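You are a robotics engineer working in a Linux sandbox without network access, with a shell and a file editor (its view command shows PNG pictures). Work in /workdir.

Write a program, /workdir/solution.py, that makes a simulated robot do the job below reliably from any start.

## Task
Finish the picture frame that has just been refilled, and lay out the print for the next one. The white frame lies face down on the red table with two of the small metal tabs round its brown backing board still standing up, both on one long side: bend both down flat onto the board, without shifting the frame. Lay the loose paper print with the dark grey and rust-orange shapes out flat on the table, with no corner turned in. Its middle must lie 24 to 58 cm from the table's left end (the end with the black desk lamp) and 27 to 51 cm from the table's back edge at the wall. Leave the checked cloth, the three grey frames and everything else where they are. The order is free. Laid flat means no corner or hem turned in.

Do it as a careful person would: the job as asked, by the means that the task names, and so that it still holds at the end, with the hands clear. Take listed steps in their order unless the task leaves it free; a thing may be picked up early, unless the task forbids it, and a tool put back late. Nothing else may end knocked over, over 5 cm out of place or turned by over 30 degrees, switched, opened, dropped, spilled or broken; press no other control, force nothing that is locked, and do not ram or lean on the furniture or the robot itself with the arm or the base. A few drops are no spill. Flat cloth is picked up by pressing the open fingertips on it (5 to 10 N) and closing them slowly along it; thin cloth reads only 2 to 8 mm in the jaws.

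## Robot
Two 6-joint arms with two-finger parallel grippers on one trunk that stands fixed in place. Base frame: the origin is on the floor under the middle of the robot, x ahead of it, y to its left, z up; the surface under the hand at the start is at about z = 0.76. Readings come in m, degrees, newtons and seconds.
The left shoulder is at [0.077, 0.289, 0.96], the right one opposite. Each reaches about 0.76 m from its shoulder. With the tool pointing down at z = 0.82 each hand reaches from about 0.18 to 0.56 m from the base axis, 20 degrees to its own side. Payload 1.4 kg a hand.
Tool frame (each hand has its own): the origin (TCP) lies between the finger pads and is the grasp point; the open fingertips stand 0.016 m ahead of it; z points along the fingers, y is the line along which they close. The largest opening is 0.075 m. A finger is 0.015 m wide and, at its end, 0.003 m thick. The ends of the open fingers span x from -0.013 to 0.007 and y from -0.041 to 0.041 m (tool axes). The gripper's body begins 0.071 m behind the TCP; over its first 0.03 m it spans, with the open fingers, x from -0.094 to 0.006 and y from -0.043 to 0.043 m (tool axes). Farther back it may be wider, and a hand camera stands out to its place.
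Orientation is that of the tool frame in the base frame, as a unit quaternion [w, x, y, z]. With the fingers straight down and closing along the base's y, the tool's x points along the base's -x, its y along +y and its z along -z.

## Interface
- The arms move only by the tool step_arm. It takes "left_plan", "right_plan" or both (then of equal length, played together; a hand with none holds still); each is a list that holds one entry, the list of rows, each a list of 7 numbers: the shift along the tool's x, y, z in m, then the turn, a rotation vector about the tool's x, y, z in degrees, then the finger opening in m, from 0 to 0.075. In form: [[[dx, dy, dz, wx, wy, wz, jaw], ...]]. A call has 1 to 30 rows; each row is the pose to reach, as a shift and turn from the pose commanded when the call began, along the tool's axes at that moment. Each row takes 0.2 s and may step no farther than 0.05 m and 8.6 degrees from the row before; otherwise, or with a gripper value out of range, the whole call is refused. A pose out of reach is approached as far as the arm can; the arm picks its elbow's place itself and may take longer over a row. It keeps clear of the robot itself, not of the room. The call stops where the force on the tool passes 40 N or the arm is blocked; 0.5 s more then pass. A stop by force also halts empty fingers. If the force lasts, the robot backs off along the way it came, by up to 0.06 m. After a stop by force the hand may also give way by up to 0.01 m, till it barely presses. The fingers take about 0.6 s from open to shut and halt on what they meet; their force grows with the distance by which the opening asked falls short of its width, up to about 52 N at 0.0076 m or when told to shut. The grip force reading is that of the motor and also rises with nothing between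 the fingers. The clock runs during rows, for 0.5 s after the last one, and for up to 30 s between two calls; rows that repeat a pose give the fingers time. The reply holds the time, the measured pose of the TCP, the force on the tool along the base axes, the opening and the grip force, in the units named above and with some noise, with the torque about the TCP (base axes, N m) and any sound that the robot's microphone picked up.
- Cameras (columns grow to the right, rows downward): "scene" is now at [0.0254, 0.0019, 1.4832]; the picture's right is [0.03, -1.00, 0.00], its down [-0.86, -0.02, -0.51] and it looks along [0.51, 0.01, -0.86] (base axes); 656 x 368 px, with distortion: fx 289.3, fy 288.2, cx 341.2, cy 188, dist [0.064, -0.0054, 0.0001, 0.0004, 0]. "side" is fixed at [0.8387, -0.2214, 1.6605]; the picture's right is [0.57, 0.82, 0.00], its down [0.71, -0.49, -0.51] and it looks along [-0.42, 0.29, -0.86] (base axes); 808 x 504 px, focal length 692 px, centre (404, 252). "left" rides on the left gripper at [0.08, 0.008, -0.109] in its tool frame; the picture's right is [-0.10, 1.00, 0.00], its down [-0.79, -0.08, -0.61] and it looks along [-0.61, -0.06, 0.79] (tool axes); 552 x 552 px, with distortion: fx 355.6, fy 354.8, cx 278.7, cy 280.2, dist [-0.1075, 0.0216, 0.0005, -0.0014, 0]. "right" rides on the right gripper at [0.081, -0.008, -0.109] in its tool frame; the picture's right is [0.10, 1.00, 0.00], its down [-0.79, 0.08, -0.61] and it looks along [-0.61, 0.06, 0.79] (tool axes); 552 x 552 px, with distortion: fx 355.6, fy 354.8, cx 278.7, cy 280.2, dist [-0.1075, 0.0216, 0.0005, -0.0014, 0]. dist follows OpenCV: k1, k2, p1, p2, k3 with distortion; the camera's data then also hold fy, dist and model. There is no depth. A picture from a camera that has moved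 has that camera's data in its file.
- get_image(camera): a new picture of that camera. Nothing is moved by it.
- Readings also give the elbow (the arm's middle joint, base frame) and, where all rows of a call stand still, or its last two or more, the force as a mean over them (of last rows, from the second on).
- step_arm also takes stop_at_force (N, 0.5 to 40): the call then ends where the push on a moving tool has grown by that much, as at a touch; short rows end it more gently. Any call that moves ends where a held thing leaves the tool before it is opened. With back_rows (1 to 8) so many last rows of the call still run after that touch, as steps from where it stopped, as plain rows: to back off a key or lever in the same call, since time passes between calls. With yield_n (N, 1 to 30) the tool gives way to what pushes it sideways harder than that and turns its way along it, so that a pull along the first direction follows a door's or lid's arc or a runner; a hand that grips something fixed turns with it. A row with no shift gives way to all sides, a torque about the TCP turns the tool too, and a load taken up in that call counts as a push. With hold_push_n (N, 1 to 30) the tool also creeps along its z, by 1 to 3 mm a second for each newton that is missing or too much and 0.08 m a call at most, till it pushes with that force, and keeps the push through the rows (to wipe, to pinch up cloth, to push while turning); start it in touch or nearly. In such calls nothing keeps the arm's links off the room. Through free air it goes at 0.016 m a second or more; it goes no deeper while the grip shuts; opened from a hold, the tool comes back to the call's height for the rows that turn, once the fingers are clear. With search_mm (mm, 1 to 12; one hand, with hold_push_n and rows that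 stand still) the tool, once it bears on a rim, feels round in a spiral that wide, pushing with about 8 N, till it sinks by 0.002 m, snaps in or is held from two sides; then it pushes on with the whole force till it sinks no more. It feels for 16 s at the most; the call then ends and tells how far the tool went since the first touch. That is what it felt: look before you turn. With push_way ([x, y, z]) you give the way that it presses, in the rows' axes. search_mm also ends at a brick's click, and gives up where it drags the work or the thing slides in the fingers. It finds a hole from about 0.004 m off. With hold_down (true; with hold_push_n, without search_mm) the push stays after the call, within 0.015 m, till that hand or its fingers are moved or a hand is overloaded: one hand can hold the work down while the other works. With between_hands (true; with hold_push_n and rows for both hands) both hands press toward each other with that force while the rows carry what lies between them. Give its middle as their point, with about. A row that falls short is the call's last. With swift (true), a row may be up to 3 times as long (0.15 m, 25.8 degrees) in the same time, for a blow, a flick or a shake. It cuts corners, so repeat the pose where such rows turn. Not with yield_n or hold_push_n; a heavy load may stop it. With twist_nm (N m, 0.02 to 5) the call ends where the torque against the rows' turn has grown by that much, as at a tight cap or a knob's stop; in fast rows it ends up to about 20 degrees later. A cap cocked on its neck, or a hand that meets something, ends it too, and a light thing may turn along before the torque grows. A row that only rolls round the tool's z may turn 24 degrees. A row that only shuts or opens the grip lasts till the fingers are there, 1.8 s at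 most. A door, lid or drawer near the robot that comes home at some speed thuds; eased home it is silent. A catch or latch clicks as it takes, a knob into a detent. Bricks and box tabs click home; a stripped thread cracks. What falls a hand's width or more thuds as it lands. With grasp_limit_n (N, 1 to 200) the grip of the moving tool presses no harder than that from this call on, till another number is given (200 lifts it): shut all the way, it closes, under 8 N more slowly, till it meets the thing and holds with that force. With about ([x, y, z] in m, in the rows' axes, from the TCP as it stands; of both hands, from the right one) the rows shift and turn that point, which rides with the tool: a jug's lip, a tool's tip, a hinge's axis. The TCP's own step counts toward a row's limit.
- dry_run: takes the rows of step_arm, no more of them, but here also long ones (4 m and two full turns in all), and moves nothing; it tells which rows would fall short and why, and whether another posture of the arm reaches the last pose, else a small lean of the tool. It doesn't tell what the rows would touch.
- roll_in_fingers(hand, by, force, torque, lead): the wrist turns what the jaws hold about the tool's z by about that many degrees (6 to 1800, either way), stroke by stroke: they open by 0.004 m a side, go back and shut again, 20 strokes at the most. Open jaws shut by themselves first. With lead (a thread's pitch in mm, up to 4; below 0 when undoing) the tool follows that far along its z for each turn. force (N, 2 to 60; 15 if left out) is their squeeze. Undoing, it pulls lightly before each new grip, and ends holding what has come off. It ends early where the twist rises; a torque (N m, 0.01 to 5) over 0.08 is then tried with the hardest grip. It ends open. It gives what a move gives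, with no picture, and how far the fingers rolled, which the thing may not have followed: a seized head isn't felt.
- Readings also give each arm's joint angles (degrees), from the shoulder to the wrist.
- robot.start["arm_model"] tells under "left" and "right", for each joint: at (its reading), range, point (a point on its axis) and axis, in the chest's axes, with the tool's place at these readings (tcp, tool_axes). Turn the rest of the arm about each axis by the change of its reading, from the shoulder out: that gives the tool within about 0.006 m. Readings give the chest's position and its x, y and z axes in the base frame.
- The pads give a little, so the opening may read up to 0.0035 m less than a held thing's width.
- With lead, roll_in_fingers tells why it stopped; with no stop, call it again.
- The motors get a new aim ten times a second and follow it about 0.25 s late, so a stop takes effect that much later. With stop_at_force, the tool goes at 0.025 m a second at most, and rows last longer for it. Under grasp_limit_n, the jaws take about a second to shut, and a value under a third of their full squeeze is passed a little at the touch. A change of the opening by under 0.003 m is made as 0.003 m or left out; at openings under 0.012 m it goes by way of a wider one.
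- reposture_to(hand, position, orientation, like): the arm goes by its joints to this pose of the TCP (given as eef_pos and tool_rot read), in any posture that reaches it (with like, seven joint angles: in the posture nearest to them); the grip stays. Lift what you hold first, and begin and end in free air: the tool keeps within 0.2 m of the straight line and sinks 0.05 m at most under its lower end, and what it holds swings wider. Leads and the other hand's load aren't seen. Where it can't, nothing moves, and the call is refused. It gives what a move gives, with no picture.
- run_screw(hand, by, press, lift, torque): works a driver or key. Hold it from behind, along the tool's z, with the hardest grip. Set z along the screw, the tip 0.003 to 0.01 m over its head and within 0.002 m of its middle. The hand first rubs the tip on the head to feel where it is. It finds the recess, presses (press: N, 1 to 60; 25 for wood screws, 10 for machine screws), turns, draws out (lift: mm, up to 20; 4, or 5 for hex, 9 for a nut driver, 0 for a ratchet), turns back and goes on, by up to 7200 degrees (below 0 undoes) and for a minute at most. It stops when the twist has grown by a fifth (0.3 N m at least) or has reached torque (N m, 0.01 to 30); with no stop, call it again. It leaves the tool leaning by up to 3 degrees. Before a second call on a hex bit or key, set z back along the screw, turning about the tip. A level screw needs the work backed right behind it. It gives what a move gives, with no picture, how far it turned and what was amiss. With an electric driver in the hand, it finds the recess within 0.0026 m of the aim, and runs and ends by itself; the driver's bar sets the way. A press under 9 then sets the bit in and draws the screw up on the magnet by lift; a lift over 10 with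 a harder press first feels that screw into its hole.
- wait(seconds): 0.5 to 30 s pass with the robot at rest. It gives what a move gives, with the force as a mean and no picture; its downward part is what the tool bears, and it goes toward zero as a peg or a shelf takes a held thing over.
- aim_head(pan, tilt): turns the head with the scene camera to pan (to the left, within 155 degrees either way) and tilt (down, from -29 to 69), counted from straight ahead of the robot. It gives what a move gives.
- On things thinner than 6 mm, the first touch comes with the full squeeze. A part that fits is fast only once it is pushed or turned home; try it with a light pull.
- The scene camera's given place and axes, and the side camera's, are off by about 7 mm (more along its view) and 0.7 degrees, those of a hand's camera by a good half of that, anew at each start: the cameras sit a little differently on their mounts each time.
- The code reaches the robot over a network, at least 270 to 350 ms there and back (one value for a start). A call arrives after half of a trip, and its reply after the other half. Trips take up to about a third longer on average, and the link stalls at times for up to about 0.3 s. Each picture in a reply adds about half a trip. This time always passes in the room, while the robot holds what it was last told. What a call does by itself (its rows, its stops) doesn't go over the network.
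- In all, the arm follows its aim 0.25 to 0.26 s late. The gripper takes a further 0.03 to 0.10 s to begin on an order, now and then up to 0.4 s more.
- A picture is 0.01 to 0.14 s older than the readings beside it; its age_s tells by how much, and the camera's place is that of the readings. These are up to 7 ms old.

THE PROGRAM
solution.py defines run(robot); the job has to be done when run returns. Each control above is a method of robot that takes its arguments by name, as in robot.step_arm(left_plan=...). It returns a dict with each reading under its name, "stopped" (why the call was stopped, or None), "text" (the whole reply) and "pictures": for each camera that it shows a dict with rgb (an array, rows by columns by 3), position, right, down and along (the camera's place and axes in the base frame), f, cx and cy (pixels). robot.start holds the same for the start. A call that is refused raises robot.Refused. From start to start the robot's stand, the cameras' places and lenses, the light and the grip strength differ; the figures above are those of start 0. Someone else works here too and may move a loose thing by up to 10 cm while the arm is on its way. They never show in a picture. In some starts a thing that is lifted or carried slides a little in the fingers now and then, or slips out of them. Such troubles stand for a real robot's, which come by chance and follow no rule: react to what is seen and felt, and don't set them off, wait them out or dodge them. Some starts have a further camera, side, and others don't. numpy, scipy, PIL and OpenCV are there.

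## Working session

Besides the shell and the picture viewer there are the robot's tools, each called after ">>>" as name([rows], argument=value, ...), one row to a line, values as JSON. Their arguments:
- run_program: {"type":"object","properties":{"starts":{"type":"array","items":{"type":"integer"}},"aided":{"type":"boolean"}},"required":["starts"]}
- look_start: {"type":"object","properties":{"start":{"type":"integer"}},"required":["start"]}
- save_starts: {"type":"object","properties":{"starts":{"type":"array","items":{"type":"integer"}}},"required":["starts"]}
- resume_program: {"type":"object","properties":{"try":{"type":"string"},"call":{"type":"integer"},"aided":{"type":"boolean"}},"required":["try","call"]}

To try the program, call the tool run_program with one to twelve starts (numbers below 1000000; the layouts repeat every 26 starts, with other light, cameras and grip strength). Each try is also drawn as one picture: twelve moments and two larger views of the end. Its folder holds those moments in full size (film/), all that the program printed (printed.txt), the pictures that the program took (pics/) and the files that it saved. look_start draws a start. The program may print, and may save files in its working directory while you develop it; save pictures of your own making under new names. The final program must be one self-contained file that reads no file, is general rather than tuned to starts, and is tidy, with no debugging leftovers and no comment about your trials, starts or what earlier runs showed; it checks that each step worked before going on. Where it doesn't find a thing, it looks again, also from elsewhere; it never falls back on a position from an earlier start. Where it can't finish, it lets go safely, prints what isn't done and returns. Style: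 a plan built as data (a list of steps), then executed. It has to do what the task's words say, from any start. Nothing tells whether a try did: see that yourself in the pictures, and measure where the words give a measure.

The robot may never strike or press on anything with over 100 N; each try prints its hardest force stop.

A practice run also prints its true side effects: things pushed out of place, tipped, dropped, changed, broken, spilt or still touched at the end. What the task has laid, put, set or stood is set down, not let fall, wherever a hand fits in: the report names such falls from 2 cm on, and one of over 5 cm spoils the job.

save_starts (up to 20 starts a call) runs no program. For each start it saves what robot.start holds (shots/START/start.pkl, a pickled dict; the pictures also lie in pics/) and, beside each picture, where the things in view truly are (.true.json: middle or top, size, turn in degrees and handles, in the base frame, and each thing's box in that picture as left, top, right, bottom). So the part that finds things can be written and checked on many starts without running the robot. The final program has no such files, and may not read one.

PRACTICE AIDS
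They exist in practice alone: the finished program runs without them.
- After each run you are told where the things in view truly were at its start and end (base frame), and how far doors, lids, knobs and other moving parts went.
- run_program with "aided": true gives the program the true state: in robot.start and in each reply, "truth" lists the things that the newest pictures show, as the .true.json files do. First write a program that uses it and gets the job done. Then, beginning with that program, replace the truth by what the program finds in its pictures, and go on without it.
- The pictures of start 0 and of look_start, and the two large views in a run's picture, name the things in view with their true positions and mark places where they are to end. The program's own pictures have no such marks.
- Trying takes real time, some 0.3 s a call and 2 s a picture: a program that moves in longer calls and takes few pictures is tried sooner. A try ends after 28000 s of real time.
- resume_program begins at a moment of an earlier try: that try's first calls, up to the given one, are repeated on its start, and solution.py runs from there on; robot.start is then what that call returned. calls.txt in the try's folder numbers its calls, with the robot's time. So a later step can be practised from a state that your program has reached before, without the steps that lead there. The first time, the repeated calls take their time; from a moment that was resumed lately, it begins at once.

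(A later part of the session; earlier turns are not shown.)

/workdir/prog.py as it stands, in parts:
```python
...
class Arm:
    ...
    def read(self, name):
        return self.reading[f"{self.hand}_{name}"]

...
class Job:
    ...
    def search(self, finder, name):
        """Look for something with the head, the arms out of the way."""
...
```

>>> run_program(starts=[15,16,17,18,9,14], aided=true)

```text
start 15: the program ran to its end; ended at 136 s after 101 calls; force stops 0; side effects: none; picture: runs/023_start15/film.png
truly, at the start (base frame, m): rust abstract print middle [0.611, -0.031, 0.761], its own corners [[0.467, 0.081, 0.761], [0.457, -0.129, 0.761], [0.754, -0.142, 0.761], [0.764, 0.068, 0.761]], 100% lying open; near left table part top [0.515, 0.27, 0.76], turned -90.0 degrees; white frame backing board middle [0.35, -0.39, 0.77], turned -90.0 degrees; white frame pane middle [0.35, -0.39, 0.768], turned -90.0 degrees; white picture frame middle [0.35, -0.39, 0.768], turned -90.0 degrees; white frame lower right tab middle [0.275, -0.49, 0.772], turned to -0.0 degrees (shut 0.0, open 92.0); white frame upper right tab middle [0.425, -0.49, 0.772], turned to -0.0 degrees (shut 0.0, open 92.0); checked cloth middle [0.499, -0.182, 0.766], its own corners [[0.564, -0.228, 0.765], [0.581, -0.256, 0.763], [0.586, -0.25, 0.761], [0.502, -0.171, 0.77]], 26% lying open
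truly, at the end (base frame, m): rust abstract print middle [0.533, 0.205, 0.76], its own corners [[0.382, 0.307, 0.76], [0.386, 0.097, 0.76], [0.683, 0.104, 0.76], [0.679, 0.314, 0.761]], 100% lying open; near left table part top [0.515, 0.27, 0.76], turned -90.0 degrees; white frame upper left tab middle [0.426, -0.29, 0.772], turned to -0.0 degrees (shut 0.0, open 92.0); white frame lower left tab middle [0.276, -0.289, 0.772], turned to -0.0 degrees (shut 0.0, open 92.0); white frame lower right tab middle [0.275, -0.49, 0.772], turned to -0.0 degrees (shut 0.0, open 92.0); white frame bottom tab middle [0.206, -0.389, 0.772], turned to -0.0 degrees (shut 0.0, open 92.0); white frame backing board middle [0.351, -0.391, 0.77], turned -90.0 degrees; white frame pane middle [0.351, -0.391, 0.768], turned -90.0 degrees; white picture frame middle [0.351, -0.39, 0.768], turned -90.0 degrees; white frame upper right tab middle [0.425, -0.491, 0.772], turned to -0.0 degrees (shut 0.0, open 92.0); spray bottle middle [0.43, 0.6, 0.895], turned -80.0 degrees; dry-wipe marker middle [0.476, 0.496, 0.769], turned -108.0 degrees; marker cap middle [0.525, 0.48, 0.769], turned -108.0 degrees; tumbler middle [0.58, 0.51, 0.806], turned -90.0 degrees; checked cloth middle [0.499, -0.182, 0.766], its own corners [[0.564, -0.228, 0.765], [0.581, -0.256, 0.763], [0.586, -0.25, 0.761], [0.502, -0.171, 0.77]], 26% lying open
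truly, parts that move: white frame lower right tab turns from 0 (shut) to 92 (open) degrees: -0 at the start, -0 to -0 on the way, -0 at the end; white frame upper right tab turns from 0 (shut) to 92 (open) degrees: -0 at the start, -0 to -0 on the way, -0 at the end; spray bottle trigger turns from 0 (shut) to 20 (open) degrees: -0 at the start, -0 to -0 on the way, -0 at the end; white frame lower left tab turns from 0 (shut) to 92 (open) degrees: 90 at the start, -0 to 90 on the way, -0 at the end; white frame bottom tab turns from 0 (shut) to 92 (open) degrees: -0 at the start, -0 to -0 on the way, -0 at the end; white frame top tab turns from 0 (shut) to 92 (open) degrees: -0 at the start, -0 to -0 on the way, -0 at the end; white frame hanger ring turns from 0 (shut) to 165 (open) degrees: -0 at the start, -0 to -0 on the way, -0 at the end; white frame upper left tab turns from 0 (shut) to 92 (open) degrees: 90 at the start, -0 to 90 on the way, -0 at the end
Done.

start 16: the program ran to its end; ended at 159 s after 112 calls; force stops 0; side effects: none; picture: runs/023_start16/film.png
truly, at the start (base frame, m): rust abstract print middle [0.661, -0.031, 0.761], its own corners [[0.517, 0.081, 0.761], [0.507, -0.129, 0.761], [0.804, -0.142, 0.761], [0.814, 0.068, 0.761]], 100% lying open; near left table part top [0.565, 0.27, 0.76], turned -90.0 degrees; white frame bottom tab middle [0.256, -0.39, 0.772], turned to -0.0 degrees (shut 0.0, open 92.0); white frame backing board middle [0.4, -0.39, 0.77], turned -90.0 degrees; white frame pane middle [0.4, -0.39, 0.768], turned -90.0 degrees; white picture frame middle [0.4, -0.39, 0.768], turned -90.0 degrees; white frame lower right tab middle [0.325, -0.49, 0.772], turned to -0.0 degrees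 (shut 0.0, open 92.0); right table drawer middle [0.397, -0.233, 0.671], slid to 0.0 (shut 0.0, open 0.34); checked cloth middle [0.549, -0.182, 0.766], its own corners [[0.614, -0.228, 0.765], [0.631, -0.256, 0.763], [0.636, -0.25, 0.761], [0.552, -0.171, 0.77]], 26% lying open; white frame upper right tab middle [0.475, -0.49, 0.772], turned to -0.0 degrees (shut 0.0, open 92.0); left table drawer middle [0.397, 0.34, 0.671], slid to 0.0 (shut 0.0, open 0.34)
truly, at the end (base frame, m): rust abstract print middle [0.58, 0.217, 0.76], its own corners [[0.453, 0.347, 0.76], [0.415, 0.141, 0.76], [0.707, 0.087, 0.76], [0.745, 0.294, 0.761]], 100% lying open; near left table part top [0.565, 0.27, 0.76], turned -90.0 degrees; white frame upper left tab middle [0.474, -0.29, 0.772], turned to -0.0 degrees (shut 0.0, open 92.0); white frame lower left tab middle [0.324, -0.289, 0.772], turned to -0.0 degrees (shut 0.0, open 92.0); white frame bottom tab middle [0.254, -0.389, 0.772], turned to -0.0 degrees (shut 0.0, open 92.0); white frame lower right tab middle [0.323, -0.49, 0.772], turned to -0.0 degrees (shut 0.0, open 92.0); white frame backing board middle [0.397, -0.389, 0.77], turned -90.0 degrees; white frame pane middle [0.399, -0.39, 0.768], turned -90.0 degrees; white picture frame middle [0.399, -0.39, 0.768], turned -90.0 degrees; spray bottle middle [0.48, 0.6, 0.895], turned -80.0 degrees; left table drawer middle [0.397, 0.34, 0.671], slid to 0.0 (shut 0.0, open 0.34); dry-wipe marker middle [0.526, 0.496, 0.769], turned -108.0 degrees; marker cap middle [0.575, 0.48, 0.769], turned -108.0 degrees; right table drawer middle [0.397, -0.233, 0.671], slid to 0.0 (shut 0.0, open 0.34)
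truly, parts that move: white frame bottom tab turns from 0 (shut) to 92 (open) degrees: -0 at the start, -0 to -0 on the way, -0 at the end; white frame lower right tab turns from 0 (shut) to 92 (open) degrees: -0 at the start, -0 to -0 on the way, -0 at the end; right table drawer slides from 0 (shut) to 340 (open) mm: 0 at the start, 0 to 0 on the way, 0 at the end; white frame upper right tab turns from 0 (shut) to 92 (open) degrees: -0 at the start, -0 to -0 on the way, -0 at the end; left table drawer slides from 0 (shut) to 340 (open) mm: 0 at the start, 0 to 0 on the way, 0 at the end; spray bottle trigger turns from 0 (shut) to 20 (open) degrees: -0 at the start, -0 to -0 on the way, -0 at the end; white frame lower left tab turns from 0 (shut) to 92 (open) degrees: 90 at the start, -0 to 90 on the way, -0 at the end; white frame top tab turns from 0 (shut) to 92 (open) degrees: -0 at the start, -0 to -0 on the way, -0 at the end
Done.

start 17: the program ran to its end; ended at 153 s after 109 calls; force stops 0; side effects: none; picture: runs/023_start17/film.png
truly, at the start (base frame, m): rust abstract print middle [0.611, -0.031, 0.761], its own corners [[0.467, 0.081, 0.761], [0.457, -0.129, 0.761], [0.754, -0.142, 0.761], [0.764, 0.068, 0.761]], 100% lying open; near left table part top [0.515, 0.27, 0.76], turned -90.0 degrees; white frame upper left tab middle [0.425, -0.284, 0.779], turned to 90.0 degrees (shut 0.0, open 92.0); white frame backing board middle [0.35, -0.39, 0.77], turned -90.0 degrees; white frame pane middle [0.35, -0.39, 0.768], turned -90.0 degrees; white picture frame middle [0.35, -0.39, 0.768], turned -90.0 degrees; white frame bottom tab middle [0.206, -0.39, 0.772], turned to -0.0 degrees (shut 0.0, open 92.0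); checked cloth middle [0.499, -0.182, 0.766], its own corners [[0.564, -0.228, 0.765], [0.581, -0.256, 0.763], [0.586, -0.25, 0.761], [0.502, -0.171, 0.77]], 26% lying open; white frame lower right tab middle [0.275, -0.49, 0.772], turned to -0.0 degrees (shut 0.0, open 92.0); white frame upper right tab middle [0.425, -0.49, 0.772], turned to -0.0 degrees (shut 0.0, open 92.0)
truly, at the end (base frame, m): rust abstract print middle [0.529, 0.228, 0.76], its own corners [[0.383, 0.337, 0.76], [0.379, 0.127, 0.76], [0.676, 0.12, 0.76], [0.68, 0.33, 0.761]], 100% lying open; near left table part top [0.515, 0.27, 0.76], turned -90.0 degrees; white frame upper left tab middle [0.428, -0.288, 0.772], turned to -0.0 degrees (shut 0.0, open 92.0); white frame lower left tab middle [0.278, -0.287, 0.772], turned to -0.0 degrees (shut 0.0, open 92.0); white frame lower right tab middle [0.277, -0.488, 0.772], turned to -0.0 degrees (shut 0.0, open 92.0); white frame bottom tab middle [0.208, -0.387, 0.772], turned to -0.0 degrees (shut 0.0, open 92.0); white frame backing board middle [0.352, -0.389, 0.77], turned -90.0 degrees; white frame pane middle [0.352, -0.389, 0.768], turned -90.0 degrees; white picture frame middle [0.353, -0.388, 0.768], turned -90.0 degrees; white frame upper right tab middle [0.427, -0.489, 0.772], turned to -0.0 degrees (shut 0.0, open 92.0); spray bottle middle [0.43, 0.6, 0.895], turned -80.0 degrees; dry-wipe marker middle [0.476, 0.496, 0.769], turned -108.0 degrees; marker cap middle [0.525, 0.48, 0.769], turned -108.0 degrees; tumbler middle [0.58, 0.51, 0.806], turned -90.0 degrees; checked cloth middle [0.499, -0.182, 0.766], its own corners [[0.564, -0.228, 0.765], [0.581, -0.256, 0.763], [0.586, -0.25, 0.761], [0.502, -0.171, 0.77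]], 26% lying open
truly, parts that move: white frame upper left tab turns from 0 (shut) to 92 (open) degrees: 90 at the start, -0 to 90 on the way, -0 at the end; white frame bottom tab turns from 0 (shut) to 92 (open) degrees: -0 at the start, -0 to -0 on the way, -0 at the end; white frame lower right tab turns from 0 (shut) to 92 (open) degrees: -0 at the start, -0 to -0 on the way, -0 at the end; white frame upper right tab turns from 0 (shut) to 92 (open) degrees: -0 at the start, -0 to -0 on the way, -0 at the end; spray bottle trigger turns from 0 (shut) to 20 (open) degrees: -0 at the start, -0 to -0 on the way, -0 at the end; white frame lower left tab turns from 0 (shut) to 92 (open) degrees: 90 at the start, -0 to 90.1 on the way, -0 at the end; white frame top tab turns from 0 (shut) to 92 (open) degrees: -0 at the start, -0 to -0 on the way, -0 at the end; white frame hanger ring turns from 0 (shut) to 165 (open) degrees: -0 at the start, -0 to -0 on the way, -0 at the end
Done.

start 18: the program ran to its end; ended at 143 s after 106 calls; force stops 0; side effects: none; picture: runs/023_start18/film.png
truly, at the start (base frame, m): rust abstract print middle [0.661, -0.031, 0.761], its own corners [[0.517, 0.081, 0.761], [0.507, -0.129, 0.761], [0.804, -0.142, 0.761], [0.814, 0.068, 0.761]], 100% lying open; near left table part top [0.565, 0.27, 0.76], turned -90.0 degrees; white frame upper left tab middle [0.475, -0.284, 0.779], turned to 90.0 degrees (shut 0.0, open 92.0); white frame bottom tab middle [0.256, -0.39, 0.772], turned to -0.0 degrees (shut 0.0, open 92.0); white frame backing board middle [0.4, -0.39, 0.77], turned -90.0 degrees; white frame pane middle [0.4, -0.39, 0.768], turned -90.0 degrees; white picture frame middle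 [0.4, -0.39, 0.768], turned -90.0 degrees; right table drawer middle [0.397, -0.233, 0.671], slid to 0.0 (shut 0.0, open 0.34); white frame lower right tab middle [0.325, -0.49, 0.772], turned to -0.0 degrees (shut 0.0, open 92.0); checked cloth middle [0.549, -0.182, 0.766], its own corners [[0.614, -0.228, 0.765], [0.631, -0.256, 0.763], [0.636, -0.25, 0.761], [0.552, -0.171, 0.77]], 26% lying open; white frame upper right tab middle [0.475, -0.49, 0.772], turned to -0.0 degrees (shut 0.0, open 92.0); left table drawer middle [0.397, 0.34, 0.671], slid to 0.0 (shut 0.0, open 0.34)
truly, at the end (base frame, m): rust abstract print middle [0.584, 0.262, 0.76], its own corners [[0.443, 0.377, 0.76], [0.429, 0.168, 0.76], [0.725, 0.147, 0.76], [0.74, 0.357, 0.761]], 100% lying open; near left table part top [0.565, 0.27, 0.76], turned -90.0 degrees; white frame upper left tab middle [0.476, -0.29, 0.772], turned to -0.0 degrees (shut 0.0, open 92.0); white frame lower left tab middle [0.326, -0.29, 0.772], turned to -0.0 degrees (shut 0.0, open 92.0); white frame bottom tab middle [0.257, -0.39, 0.772], turned to -0.0 degrees (shut 0.0, open 92.0); white frame lower right tab middle [0.326, -0.491, 0.772], turned to -0.0 degrees (shut 0.0, open 92.0); white frame backing board middle [0.401, -0.391, 0.77], turned -90.0 degrees; white frame pane middle [0.401, -0.391, 0.768], turned -90.0 degrees; white picture frame middle [0.401, -0.39, 0.768], turned -90.0 degrees; white frame upper right tab middle [0.476, -0.491, 0.772], turned to -0.0 degrees (shut 0.0, open 92.0); spray bottle middle [0.48, 0.6, 0.895], turned -80.0 degrees; left table drawer middle [0.397, 0.34, 0.671], slid to 0.0 (shut 0.0, open 0.34); dry-wipe marker middle [0.526, 0.496, 0.769], turned -108.0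 degrees; right table drawer middle [0.397, -0.233, 0.671], slid to 0.0 (shut 0.0, open 0.34); marker cap middle [0.575, 0.48, 0.769], turned -108.0 degrees
truly, parts that move: white frame upper left tab turns from 0 (shut) to 92 (open) degrees: 90 at the start, -0 to 90.1 on the way, -0 at the end; white frame bottom tab turns from 0 (shut) to 92 (open) degrees: -0 at the start, -0 to -0 on the way, -0 at the end; right table drawer slides from 0 (shut) to 340 (open) mm: 0 at the start, 0 to 0 on the way, 0 at the end; white frame lower right tab turns from 0 (shut) to 92 (open) degrees: -0 at the start, -0 to -0 on the way, -0 at the end; white frame upper right tab turns from 0 (shut) to 92 (open) degrees: -0 at the start, -0 to -0 on the way, -0 at the end; left table drawer slides from 0 (shut) to 340 (open) mm: 0 at the start, 0 to 0 on the way, 0 at the end; spray bottle trigger turns from 0 (shut) to 20 (open) degrees: -0 at the start, -0 to -0 on the way, -0 at the end; white frame lower left tab turns from 0 (shut) to 92 (open) degrees: 90 at the start, -0 to 90.4 on the way, -0 at the end
Done.

start 9: the program ran to its end; ended at 150 s after 109 calls; force stops 0; side effects: none; picture: runs/023_start9/film.png
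truly, at the start (base frame, m): rust abstract print middle [0.711, 0.019, 0.761], its own corners [[0.567, 0.131, 0.761], [0.557, -0.079, 0.761], [0.854, -0.092, 0.761], [0.864, 0.118, 0.761]], 100% lying open; near left table part top [0.615, 0.32, 0.76], turned -90.0 degrees; white frame lower left tab middle [0.375, -0.234, 0.779], turned to 90.0 degrees (shut 0.0, open 92.0); white frame bottom tab middle [0.306, -0.34, 0.772], turned to -0.0 degrees (shut 0.0, open 92.0); white frame backing board middle [0.45, -0.34, 0.77], turned -90.0 degrees; white frame pane middle [0.45, -0.34, 0.768], turned -90.0 degrees; white picture frame middle [0.45, -0.34, 0.768], turned -90.0 degrees; white frame lower right tab middle [0.375, -0.44, 0.772], turned to -0.0 degrees (shut 0.0, open 92.0); right table drawer middle [0.447, -0.183, 0.671], slid to 0.0 (shut 0.0, open 0.34); white frame upper right tab middle [0.525, -0.44, 0.772], turned to -0.0 degrees (shut 0.0, open 92.0); checked cloth middle [0.599, -0.132, 0.766], its own corners [[0.664, -0.178, 0.765], [0.681, -0.206, 0.763], [0.686, -0.2, 0.761], [0.602, -0.121, 0.77]], 26% lying open
truly, at the end (base frame, m): rust abstract print middle [0.627, 0.262, 0.76], its own corners [[0.481, 0.371, 0.76], [0.476, 0.161, 0.76], [0.772, 0.153, 0.76], [0.778, 0.363, 0.761]], 100% lying open; near left table part top [0.615, 0.32, 0.76], turned -90.0 degrees; white frame lower left tab middle [0.376, -0.24, 0.772], turned to -0.0 degrees (shut 0.0, open 92.0); white frame bottom tab middle [0.307, -0.34, 0.772], turned to -0.0 degrees (shut 0.0, open 92.0); white frame lower right tab middle [0.376, -0.441, 0.772], turned to -0.0 degrees (shut 0.0, open 92.0); white frame backing board middle [0.451, -0.34, 0.77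], turned -90.0 degrees; white picture frame middle [0.451, -0.341, 0.768], turned -90.0 degrees; left table drawer middle [0.447, 0.39, 0.671], slid to 0.0 (shut 0.0, open 0.34); spray bottle middle [0.53, 0.65, 0.895], turned -80.0 degrees; dry-wipe marker middle [0.576, 0.546, 0.769], turned -108.0 degrees
truly, parts that move: white frame lower left tab turns from 0 (shut) to 92 (open) degrees: 90 at the start, -0 to 90.1 on the way, -0 at the end; white frame bottom tab turns from 0 (shut) to 92 (open) degrees: -0 at the start, -0 to -0 on the way, -0 at the end; white frame lower right tab turns from 0 (shut) to 92 (open) degrees: -0 at the start, -0 to -0 on the way, -0 at the end; right table drawer slides from 0 (shut) to 340 (open) mm: 0 at the start, 0 to 0 on the way, 0 at the end; white frame upper right tab turns from 0 (shut) to 92 (open) degrees: -0 at the start, -0 to -0 on the way, -0 at the end; left table drawer slides from 0 (shut) to 340 (open) mm: 0 at the start, 0 to 0 on the way, 0 at the end; spray bottle trigger turns from 0 (shut) to 20 (open) degrees: -0 at the start, -0 to -0 on the way, -0 at the end; white frame top tab turns from 0 (shut) to 92 (open) degrees: -0 at the start, -0 to -0 on the way, -0 at the end
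Done.

start 14: the program ran to its end; ended at 148 s after 108 calls; force stops 0; side effects: none; picture: runs/023_start14/film.png
truly, at the start (base frame, m): rust abstract print middle [0.661, -0.031, 0.761], its own corners [[0.517, 0.081, 0.761], [0.507, -0.129, 0.761], [0.804, -0.142, 0.761], [0.814, 0.068, 0.761]], 100% lying open; near left table part top [0.565, 0.27, 0.76], turned -90.0 degrees; white frame upper left tab middle [0.475, -0.284, 0.779], turned to 90.0 degrees (shut 0.0, open 92.0); white frame bottom tab middle [0.256, -0.39, 0.772], turned to -0.0 degrees (shut 0.0, open 92.0); white frame backing board middle [0.4, -0.39, 0.77], turned -90.0 degrees; white frame pane middle [0.4, -0.39, 0.768], turned -90.0 degrees; white picture frame middle [0.4, -0.39, 0.768], turned -90.0 degrees; right table drawer middle [0.397, -0.233, 0.671], slid to 0.0 (shut 0.0, open 0.34); checked cloth middle [0.549, -0.182, 0.766], its own corners [[0.614, -0.228, 0.765], [0.631, -0.256, 0.763], [0.636, -0.25, 0.761], [0.552, -0.171, 0.77]], 26% lying open; white frame hanger ring middle [0.517, -0.39, 0.773], turned to -0.0 degrees (shut 0.0, open 165.0); white frame lower right tab middle [0.325, -0.49, 0.772], turned to -0.0 degrees (shut 0.0, open 92.0); white frame upper right tab middle [0.475, -0.49, 0.772], turned to -0.0 degrees (shut 0.0, open 92.0)
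truly, at the end (base frame, m): rust abstract print middle [0.578, 0.218, 0.76], its own corners [[0.434, 0.33, 0.76], [0.425, 0.12, 0.76], [0.721, 0.107, 0.76], [0.731, 0.317, 0.761]], 100% lying open; near left table part top [0.565, 0.27, 0.76], turned -90.0 degrees; white frame upper left tab middle [0.476, -0.29, 0.772], turned to -0.0 degrees (shut 0.0, open 92.0); white frame lower left tab middle [0.326, -0.29, 0.772], turned to -0.0 degrees (shut 0.0, open 92.0); white frame bottom tab middle [0.256, -0.39, 0.772], turned to -0.0 degrees (shut 0.0, open 92.0); white frame lower right tab middle [0.326, -0.491, 0.772], turned to -0.0 degrees (shut 0.0, open 92.0); white frame backing board middle [0.4, -0.39, 0.77], turned -90.0 degrees; white frame pane middle [0.4, -0.39, 0.768], turned -90.0 degrees; white picture frame middle [0.401, -0.39, 0.768], turned -90.0 degrees; white frame upper right tab middle [0.476, -0.491, 0.772], turned to -0.0 degrees (shut 0.0, open 92.0); white frame hanger ring middle [0.517, -0.39, 0.773], turned to -0.0 degrees (shut 0.0, open 165.0); spray bottle middle [0.48, 0.6, 0.895], turned -80.0 degrees; dry-wipe marker middle [0.526, 0.496, 0.769], turned -108.0 degrees; right table drawer middle [0.397, -0.233, 0.671], slid to 0.0 (shut 0.0, open 0.34); marker cap middle [0.575, 0.48, 0.769], turned -108.0 degrees
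truly, parts that move: white frame upper left tab turns from 0 (shut) to 92 (open) degrees: 90 at the start, -0 to 90 on the way, -0 at the end; white frame bottom tab turns from 0 (shut) to 92 (open) degrees: -0 at the start, -0 to -0 on the way, -0 at the end; right table drawer slides from 0 (shut) to 340 (open) mm: 0 at the start, 0 to 0 on the way, 0 at the end; white frame hanger ring turns from 0 (shut) to 165 (open) degrees: -0 at the start, -0 to -0 on the way, -0 at the end; white frame lower right tab turns from 0 (shut) to 92 (open) degrees: -0 at the start, -0 to -0 on the way, -0 at the end; white frame upper right tab turns from 0 (shut) to 92 (open) degrees: -0 at the start, -0 to -0 on the way, -0 at the end; spray bottle trigger turns from 0 (shut) to 20 (open) degrees: -0 at the start, -0 to -0 on the way, -0 at the end; white frame lower left tab turns from 0 (shut) to 92 (open) degrees: 90 at the start, -0 to 90 on the way, -0 at the end
Done.
```

```bash
cd /workdir && python fr.py 023
```

```text
023_start9 turn=[-0.2  4.7  2.1] 
   tip_t 3x(75.1 105.6 2.7) G47.0/35.4 d(-0.2,-0.8,0.1) d(0.7,-1.2,-0.3) d(1.7,-1.0,-0.4) d(3.8,-0.1,-0.8) d(4.2,1.9,-0.7) d(4.3,3.1,-0.5) d(3.1,3.5,-0.3) d(-0.1,3.7,0.4) [l=90.0,u=40.3 seen 40 fr(0,2,1)] 
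   press 2x(72.5 98.5 12.0) F16.0 [l=90.0,u=-0.0 seen 3 fr(0,2,1)] 
   tip_t 5x(-74.4 106.6 2.2) G47.8/38.9 d(-1.3,1.4,0.5) d(-0.9,1.4,0.5) d(-0.1,1.6,0.3) d(0.7,2.6,0.1) d(3.2,4.5,-0.5) d(3.2,4.4,-0.5) d(2.7,0.9,-0.3) d(1.9,-0.3,-0.1) [l=37.8,u=-0.0 seen 39 fr(1,-1,0)] 
   press 3x(-75.7 97.3 11.1) F20.1 [l=-0.0,u=-0.0 seen 1 fr(1,-1,0)] d(1.5,-0.5,-0.1) 
   slide F5.4 F8.3 pr=[0.627, 0.262] seen[0.642 , 0.2536] 
   Done.
023_start14 turn=[ 0.   2.6 -4.6] 
   tip_t 3x(74.4 106.8 2.5) G49.2/40.8 d(0.4,-0.3,-0.1) d(0.4,-0.3,-0.1) d(0.3,-0.0,-0.0) d(0.8,-0.0,-0.1) d(1.5,0.1,-0.2) d(1.5,0.0,-0.2) d(1.5,0.1,-0.2) [u=40.5 seen 42 fr(1,1,0)] 
   press 3x(75.5 97.7 11.2) F16.8 [u=-0.0 seen 5 fr(1,1,0)] 
   tip_t 5x(-74.0 106.4 2.3) G49.9/41.0 d(1.4,0.2,-0.1) d(1.3,0.1,-0.1) d(1.6,0.0,-0.2) d(1.7,0.0,-0.2) d(1.8,0.1,-0.2) d(1.8,0.1,-0.2) d(1.8,0.1,-0.2) d(1.7,0.1,-0.2) [l=40.0,u=-0.0 seen 43 fr(1,0,0)] 
   press 4x(-76.3 97.9 10.9) F20.4 [l=-0.0,u=-0.0 seen 3 fr(1,0,0)] d(0.7,-0.4,-0.0) 
   slide F5.1 F9.0 pr=[0.578, 0.218] seen[0.5608, 0.2144] 
   Done.
023_start15 turn=[ 0.6 -1.4 -2.6] 
   tip_t 3x(75.6 107.7 3.5) G55.4/42.5 d(-0.4,0.7,0.1) d(1.5,-1.0,-0.3) d(2.1,-1.6,-0.5) d(2.0,-1.6,-0.5) d(1.9,-1.5,-0.5) d(1.3,-0.6,-0.4) [u=39.7 seen 40 fr(0,0,0)] 
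   press 4x(73.7 97.8 10.3) F17.7 [u=-0.0 seen 5 fr(0,0,0)] 
   tip_t 4x(-75.3 106.9 1.9) G55.6/46.4 d(0.4,0.3,-0.1) d(0.5,-1.3,0.1) d(0.5,-1.4,0.1) d(0.7,-1.3,0.0) d(0.8,-1.3,0.1) d(1.5,-0.1,-0.2) [l=40.2,u=-0.0 seen 42 fr(1,0,0)] 
   press 4x(-74.4 98.1 10.3) F20.8 [l=-0.0,u=-0.0 seen 3 fr(1,0,0)] d(0.9,0.1,-0.2) 
   slide F6.4 F8.3 cl=[0.499, -0.182] pr=[0.533, 0.205] seen[0.5303, 0.197 ] 
   Done.
023_start16 turn=[-1.8 -2.3 -3.1] 
   tip_t 3x(73.8 107.2 4.2) G53.7/44.2 d(-0.1,0.1,0.1) d(0.5,-0.8,-0.1) d(0.5,-0.8,-0.1) d(0.5,-0.8,-0.1) d(0.5,-0.8,-0.2) d(0.7,-0.8,-0.2) [u=38.0 seen 40 fr(0,-1,0)] 
   press 3x(74.3 98.6 11.9) F16.5 [u=-0.0 seen 3 fr(0,-1,0)] 
   tip_t 5x(-73.8 106.7 2.5) G53.3/44.2 d(0.4,-0.4,-0.2) d(0.7,-1.1,-0.2) d(0.8,-1.1,-0.2) d(0.8,-1.1,-0.2) d(0.8,-0.9,-0.2) d(-0.1,1.2,-0.4) [l=39.9,u=-0.0 seen 43 fr(-1,1,0)] 
   press 4x(-75.4 99.0 9.8) F21.4 [l=39.6,u=-0.0 seen 42 fr(-1,0,0)] 
   press 3x(-76.2 97.9 10.8) F25.0 [l=-0.0,u=-0.0 seen 1 fr(-1,0,0)] d(-1.2,0.4,-0.2) 
   slide F5.2 F9.0 pr=[0.58, 0.217] seen[0.6019, 0.2218] 
   Done.
023_start17 turn=[ 2.6  2.6 -4. ] 
   tip_t 3x(74.4 106.6 2.8) G54.4/42.4 d(-0.3,-0.1,0.0) d(0.3,-0.7,-0.1) d(1.8,-1.1,-0.4) d(2.2,-0.8,-0.4) d(2.5,-0.7,-0.5) d(2.4,0.3,-0.2) d(2.2,0.2,-0.2) d(2.2,0.2,-0.2) [u=40.5 seen 42 fr(0,2,0)] 
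   press 3x(76.0 97.6 11.5) F17.9 [u=-0.0 seen 3 fr(0,2,0)] 
   tip_t 4x(-76.8 107.1 0.4) G53.9/44.1 d(-0.5,1.8,0.3) d(0.9,0.1,0.2) d(2.5,-0.1,0.0) d(4.5,0.1,-0.3) d(4.0,-0.5,-0.1) d(3.1,-0.9,0.1) d(3.0,-0.9,0.1) !!right hand out of reach, approached as far as the arm can: r d(3.0,-1.0,0.1) !!right hand out of reach, approached as far as the arm can: r [l=40.7,u=-0.0 seen 42 fr(3,2,0)] 
   press 4x(-76.0 98.5 10.6) F20.8 [l=-0.0,u=-0.0 seen 3 fr(3,2,0)] d(2.5,2.1,-0.4) 
   slide F3.5 F10.0 cl=[0.499, -0.182] pr=[0.529, 0.228] seen[0.5324, 0.2227] 
   Done.
023_start18 turn=[2.2 4.2 2.5] 
   tip_t 3x(74.3 107.3 3.0) G55.2/45.1 d(0.1,0.2,0.0) d(0.7,-0.4,-0.1) d(0.6,-0.2,-0.1) d(0.8,0.1,-0.1) d(3.2,2.7,-0.2) d(3.3,2.8,-0.2) d(3.3,2.7,-0.2) d(2.3,1.5,-0.2) [u=37.5 seen 40 fr(1,1,0)] 
   press 2x(73.8 98.2 11.9) F17.3 [u=-0.0 seen 1 fr(1,1,0)] 
   tip_t 4x(-74.7 107.6 2.2) G55.8/44.9 d(1.7,2.6,-0.3) d(2.1,1.9,-0.4) d(2.0,1.7,-0.3) d(2.0,1.7,-0.3) d(1.9,1.7,-0.3) d(1.8,1.1,-0.2) d(1.7,0.9,-0.1) d(1.0,-0.3,0.1) [l=39.9,u=-0.0 seen 40 fr(1,0,0)] 
   press 4x(-74.9 98.8 12.6) F20.2 [l=-0.0,u=-0.0 seen 1 fr(1,0,0)] d(1.0,-0.1,0.0) 
   slide F4.9 F8.4 pr=[0.584, 0.262] seen[0.5902, 0.272 ] 
   Done.
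```

View /workdir/runs/023_start16/film.png

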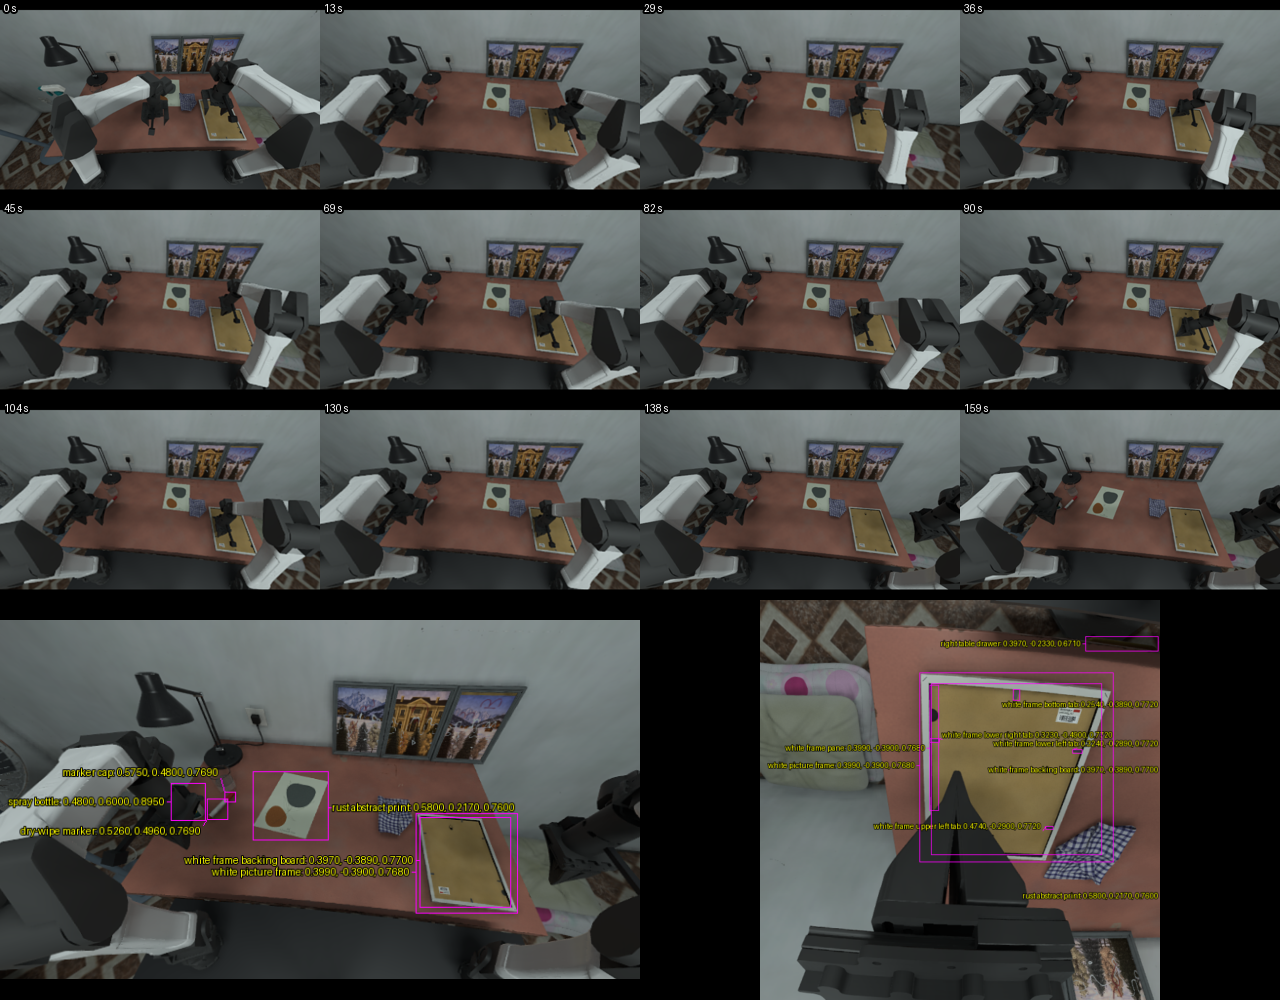

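```bash
cd /workdir && grep -n -A22 "press_tab (1, 0)" runs/023_start16/log.txt | sed 's/cl=\[[^]]*\]//; s/pr=\[[^]]*\],1.0//' | cut -c1-230; echo; grep -n -B8 -A5 '!!' runs/023_start17/log.txt | sed 's/cl=\[[^]]*\]//; s/pr=\[[^]]*\],1.0//' | cut -c1-330
```

```text
131:press_tab (1, 0)
132-  [77] r t=101.1 n=5 p=(307.0 -281.9 843.9) F=[0.3, 0.0, 2.4] gap=0.0 G=44.1     fr=[0.399, -0.389],-90.0 l=39.9  u=-0.0
133-  [78] p34_right.pkl  fr=[0.399, -0.389],-90.0 l=39.9 
134-       tip=(-91.6 107.1 51.7) shift=(20.3 4.1 -2.6) turn=[-1.7 -2.9 -2.6] te=(2.1 -3.0 -2.4)
135-  [79] r t=103.7 n=6 p=(320.5 -293.5 802.2) F=[-2.4, 0.6, 2.7] gap=0.0 G=44.9     fr=[0.399, -0.389],-90.0 l=39.9 
136-  [80] p35_right.pkl  fr=[0.399, -0.389],-90.0 l=39.9 
137-       tip=(-78.2 96.4 8.9) shift=(20.2 4.8 -3.7) turn=[-1.9 -2.9 -2.6] te=(2.1 -3.0 -2.4)
138-  [81] r t=106.7 n=8 p=(321.7 -293.4 804.5) F=[-3.4, 0.2, 1.0] gap=0.0 G=44.9     fr=[0.399, -0.389],-90.0 l=39.9 
139-  [82] p36_right.pkl  fr=[0.399, -0.389],-90.0 l=39.9 
140-       tip=(-77.3 96.2 11.4) shift=(19.9 4.5 -3.4) turn=[-1.9 -2.8 -2.5] te=(2.1 -3.0 -2.4)
141-  [83] r t=109.7 n=8 p=(323.5 -290.4 802.3) F=[-3.8, -0.2, 0.3] gap=0.0 G=44.7     fr=[0.399, -0.389],-90.0 l=39.9 
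142-  [84] p37_right.pkl  fr=[0.399, -0.389],-90.0 l=39.9 
143-       tip=(-75.4 99.0 9.8) shift=(20.0 4.3 -2.8) turn=[-2.  -2.6 -2.5] te=(2.1 -3.0 -2.4)
144-  [85] r t=114.1 n=15 p=(327.2 -286.9 790.2) F=[0.9, 2.3, 21.4] gap=0.0 G=44.4 {'hold_push_n': 18}    fr=[0.399, -0.389],-90.0 l=39.7 
145-  [86] r t=115.5 n=3 p=(316.1 -290.7 826.8) F=[-0.8, -0.3, -2.6] gap=0.0 G=44.2     fr=[0.399, -0.39],-90.0 l=39.6 
146-view_frame (np.float64(-0.07524999999999996),)
147-  [87] r t=117.3 n=5 p=(324.3 -384.1 870.5) F=[1.4, 0.6, -0.9] gap=0.0 G=44.6     fr=[0.399, -0.39],-90.0 l=39.6 
148-  [88] p38_right.pkl  fr=[0.399, -0.39],-90.0 l=39.6  u=-0.0
149-       tip=(-74.6 4.6 78.7) shift=(18.9 3.7 -2.2) turn=[-2.1 -2.4 -2.7] te=(2.1 -3.0 -2.4)
150-       standing_tabs -> []
151-       tab_angle -> 41.607855284886924
152-press_tab (1, 1)
153-  [89] r t=119.7 n=5 p=(306.3 -285.9 850.7) F=[-1.4, -1.0, 1.6] gap=0.0 G=44.1     fr=[0.399, -0.39],-90.0 l=39.6  u=-0.0

122-  [73] p32_scene.pkl  fr=[0.353, -0.39],-90.0 l=50.1  u=-0.0
123-       DRIFT (4.0,-0.5,-0.1)
124-  [74] r t=96.4 n=3 p=(267.4 -305.3 776.7) F=[-2.1, 1.7, 0.8] gap=0.0 G=54.0     fr=[0.353, -0.391],-90.0 l=41.0  u=-0.0
125-  [75] p33_scene.pkl  fr=[0.353, -0.391],-90.0 l=40.9  u=-0.0
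126-       DRIFT (3.1,-0.9,0.1)
127-  [76] r t=98.3 n=2 p=(267.3 -305.5 776.7) F=[0.8, 1.2, -1.2] gap=0.0 G=53.8     fr=[0.353, -0.391],-90.0 l=40.9  u=-0.0
128-  [77] p34_scene.pkl  fr=[0.353, -0.391],-90.0 l=40.8  u=-0.0
129-       DRIFT (3.0,-0.9,0.1)
130:  [78] r t=100.0 n=2 p=(267.3 -305.5 776.7) F=[-0.2, 1.7, -0.6] gap=0.0 G=53.8   !!right hand out of reach, approached as far as the arm can: row 1 (row 1: the arm would meet the robot's body; short by 0.003 m and 0.0 degrees)  fr=[0.353, -0.391],-90.0 l=40.8  u=-0.0
131-  [79] p35_scene.pkl  fr=[0.353, -0.391],-90.0 l=40.8  u=-0.0
132-       DRIFT (3.0,-1.0,0.1)
133:  [80] r t=101.8 n=2 p=(267.3 -305.5 776.7) F=[0.0, 1.4, 0.6] gap=0.0 G=54.6   !!right hand out of reach, approached as far as the arm can: row 1 (row 1: the arm would meet the robot's body; short by 0.003 m and 0.0 degrees)  fr=[0.353, -0.391],-90.0 l=40.7  u=-0.0
134-  [81] r t=103.5 n=3 p=(265.9 -303.7 779.5) F=[0.3, -1.3, 0.4] gap=0.0061 G=0.5     fr=[0.353, -0.39],-90.0 l=40.7  u=-0.0
135-  [82] r t=106.4 n=10 p=(249.1 -327.4 847.0) F=[3.4, -0.7, -1.4] gap=0.006 G=0.0     fr=[0.353, -0.388],-90.0 l=40.7  u=-0.0
136-view_frame (np.float64(-0.07524999999999996),)
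137-  [83] r t=108.1 n=4 p=(273.5 -377.4 874.7) F=[-3.6, 0.8, -1.2] gap=0.0 G=43.4     fr=[0.353, -0.388],-90.0 l=40.7  u=-0.0
138-  [84] p36_right.pkl  fr=[0.353, -0.388],-90.0 l=40.7  u=-0.0
```

```bash
cd /workdir && cat > ps.py <<'E'
# press statistics: aim, TCP travel during the press, result
import sys,glob,re
for d in sorted(sum((glob.glob(f'runs/{a}*') for a in sys.argv[1:]),[])):
    sec='';p=None;rows=[]
    L=open(d+'/log.txt').read().splitlines()
    for i,l in enumerate(L):
        if not l.startswith(' '): sec=l
        m=re.search(r'tip=\((.*?)\)',l)
        if m: tip=m[1]
        m=re.search(r' r t=.* p=\((.*?)\) F=(\[.*?\])',l)
        if m:
            q=[float(x) for x in m[1].split()]
            if 'hold' in l:
                res=next((re.search(r'-> (\S+)',k)[1] for k in L[i:] if 'tab_angle ->' in k),'?')
                print(d[5:],sec[10:],'tip',tip,'move',[round(a-b,1) for a,b in zip(q,p)],m[2],res[:4])
            p=q
E
python ps.py 022 023
```

```text
022_start14 (0, 0) tip 74.3 97.9 11.5 move [3.0, -4.9, -18.5] [1.3, 0.9, 17.5] 4.79
022_start14 (1, 0) tip -75.3 96.6 11.4 move [4.4, -4.3, -16.8] [2.6, 2.1, 20.8] 2.99
022_start2 (0, 0) tip 75.5 97.1 11.3 move [2.2, -4.9, -18.6] [2.7, 1.8, 17.5] 1.09
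022_start2 (1, 0) tip -76.5 96.6 10.1 move [3.3, -3.5, -16.7] [3.1, 1.9, 20.2] 1.15
022_start8 (0, 0) tip 73.5 96.4 9.0 move [2.8, -2.3, -12.3] [1.4, 1.9, 16.8] 2.51
022_start8 (1, 0) tip -75.9 97.0 10.1 move [2.9, -3.6, -15.4] [2.8, 1.0, 19.2] 3.10
022_start9 (0, 0) tip 74.3 96.7 10.3 move [-3.4, -4.2, -22.8] [4.0, 1.8, 16.3] 40.2
022_start9 (0, 1) tip 74.9 97.8 10.0 move [-2.9, -6.1, -22.7] [-2.4, 0.2, 19.0] 2.89
022_start9 (1, 0) tip -75.6 97.4 10.4 move [3.7, -4.0, -16.8] [1.9, 1.5, 18.6] 1.11
023_start14 (0, 0) tip 75.5 97.7 11.2 move [2.3, -5.5, -19.4] [3.4, 0.5, 16.8] 4.79
023_start14 (1, 0) tip -76.3 97.9 10.9 move [4.8, -4.0, -17.0] [2.3, 2.1, 20.4] 2.99
023_start15 (0, 0) tip 73.7 97.8 10.3 move [3.2, -3.6, -17.2] [1.8, 1.6, 17.7] 4.99
023_start15 (1, 0) tip -74.4 98.1 10.3 move [3.2, -3.9, -16.3] [1.8, 0.4, 20.8] 3.07
023_start16 (0, 0) tip 74.3 98.6 11.9 move [2.1, -4.4, -16.9] [3.6, 1.0, 16.5] 2.76
023_start16 (1, 0) tip -75.4 99.0 9.8 move [3.7, 3.5, -12.1] [0.9, 2.3, 21.4] 41.6
023_start16 (1, 1) tip -76.2 97.9 10.8 move [4.1, -4.7, -16.0] [1.3, 1.2, 25.0] 1.07
023_start17 (0, 0) tip 76.0 97.6 11.5 move [2.4, -4.3, -18.6] [3.3, 0.3, 17.9] 3.00
023_start17 (1, 0) tip -76.0 98.5 10.6 move [2.2, -4.0, -17.6] [1.0, 2.6, 20.8] 3.04
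023_start18 (0, 0) tip 73.8 98.2 11.9 move [3.0, -4.9, -19.2] [3.3, 1.0, 17.3] 1.07
023_start18 (1, 0) tip -74.9 98.8 12.6 move [3.8, -5.2, -19.0] [1.7, 0.7, 20.2] 1.06
023_start9 (0, 0) tip 72.5 98.5 12.0 move [-1.1, -5.3, -23.3] [2.6, 1.9, 16.0] 2.88
023_start9 (1, 0) tip -75.7 97.3 11.1 move [4.0, -3.8, -17.7] [1.7, 2.0, 20.1] 1.13
```

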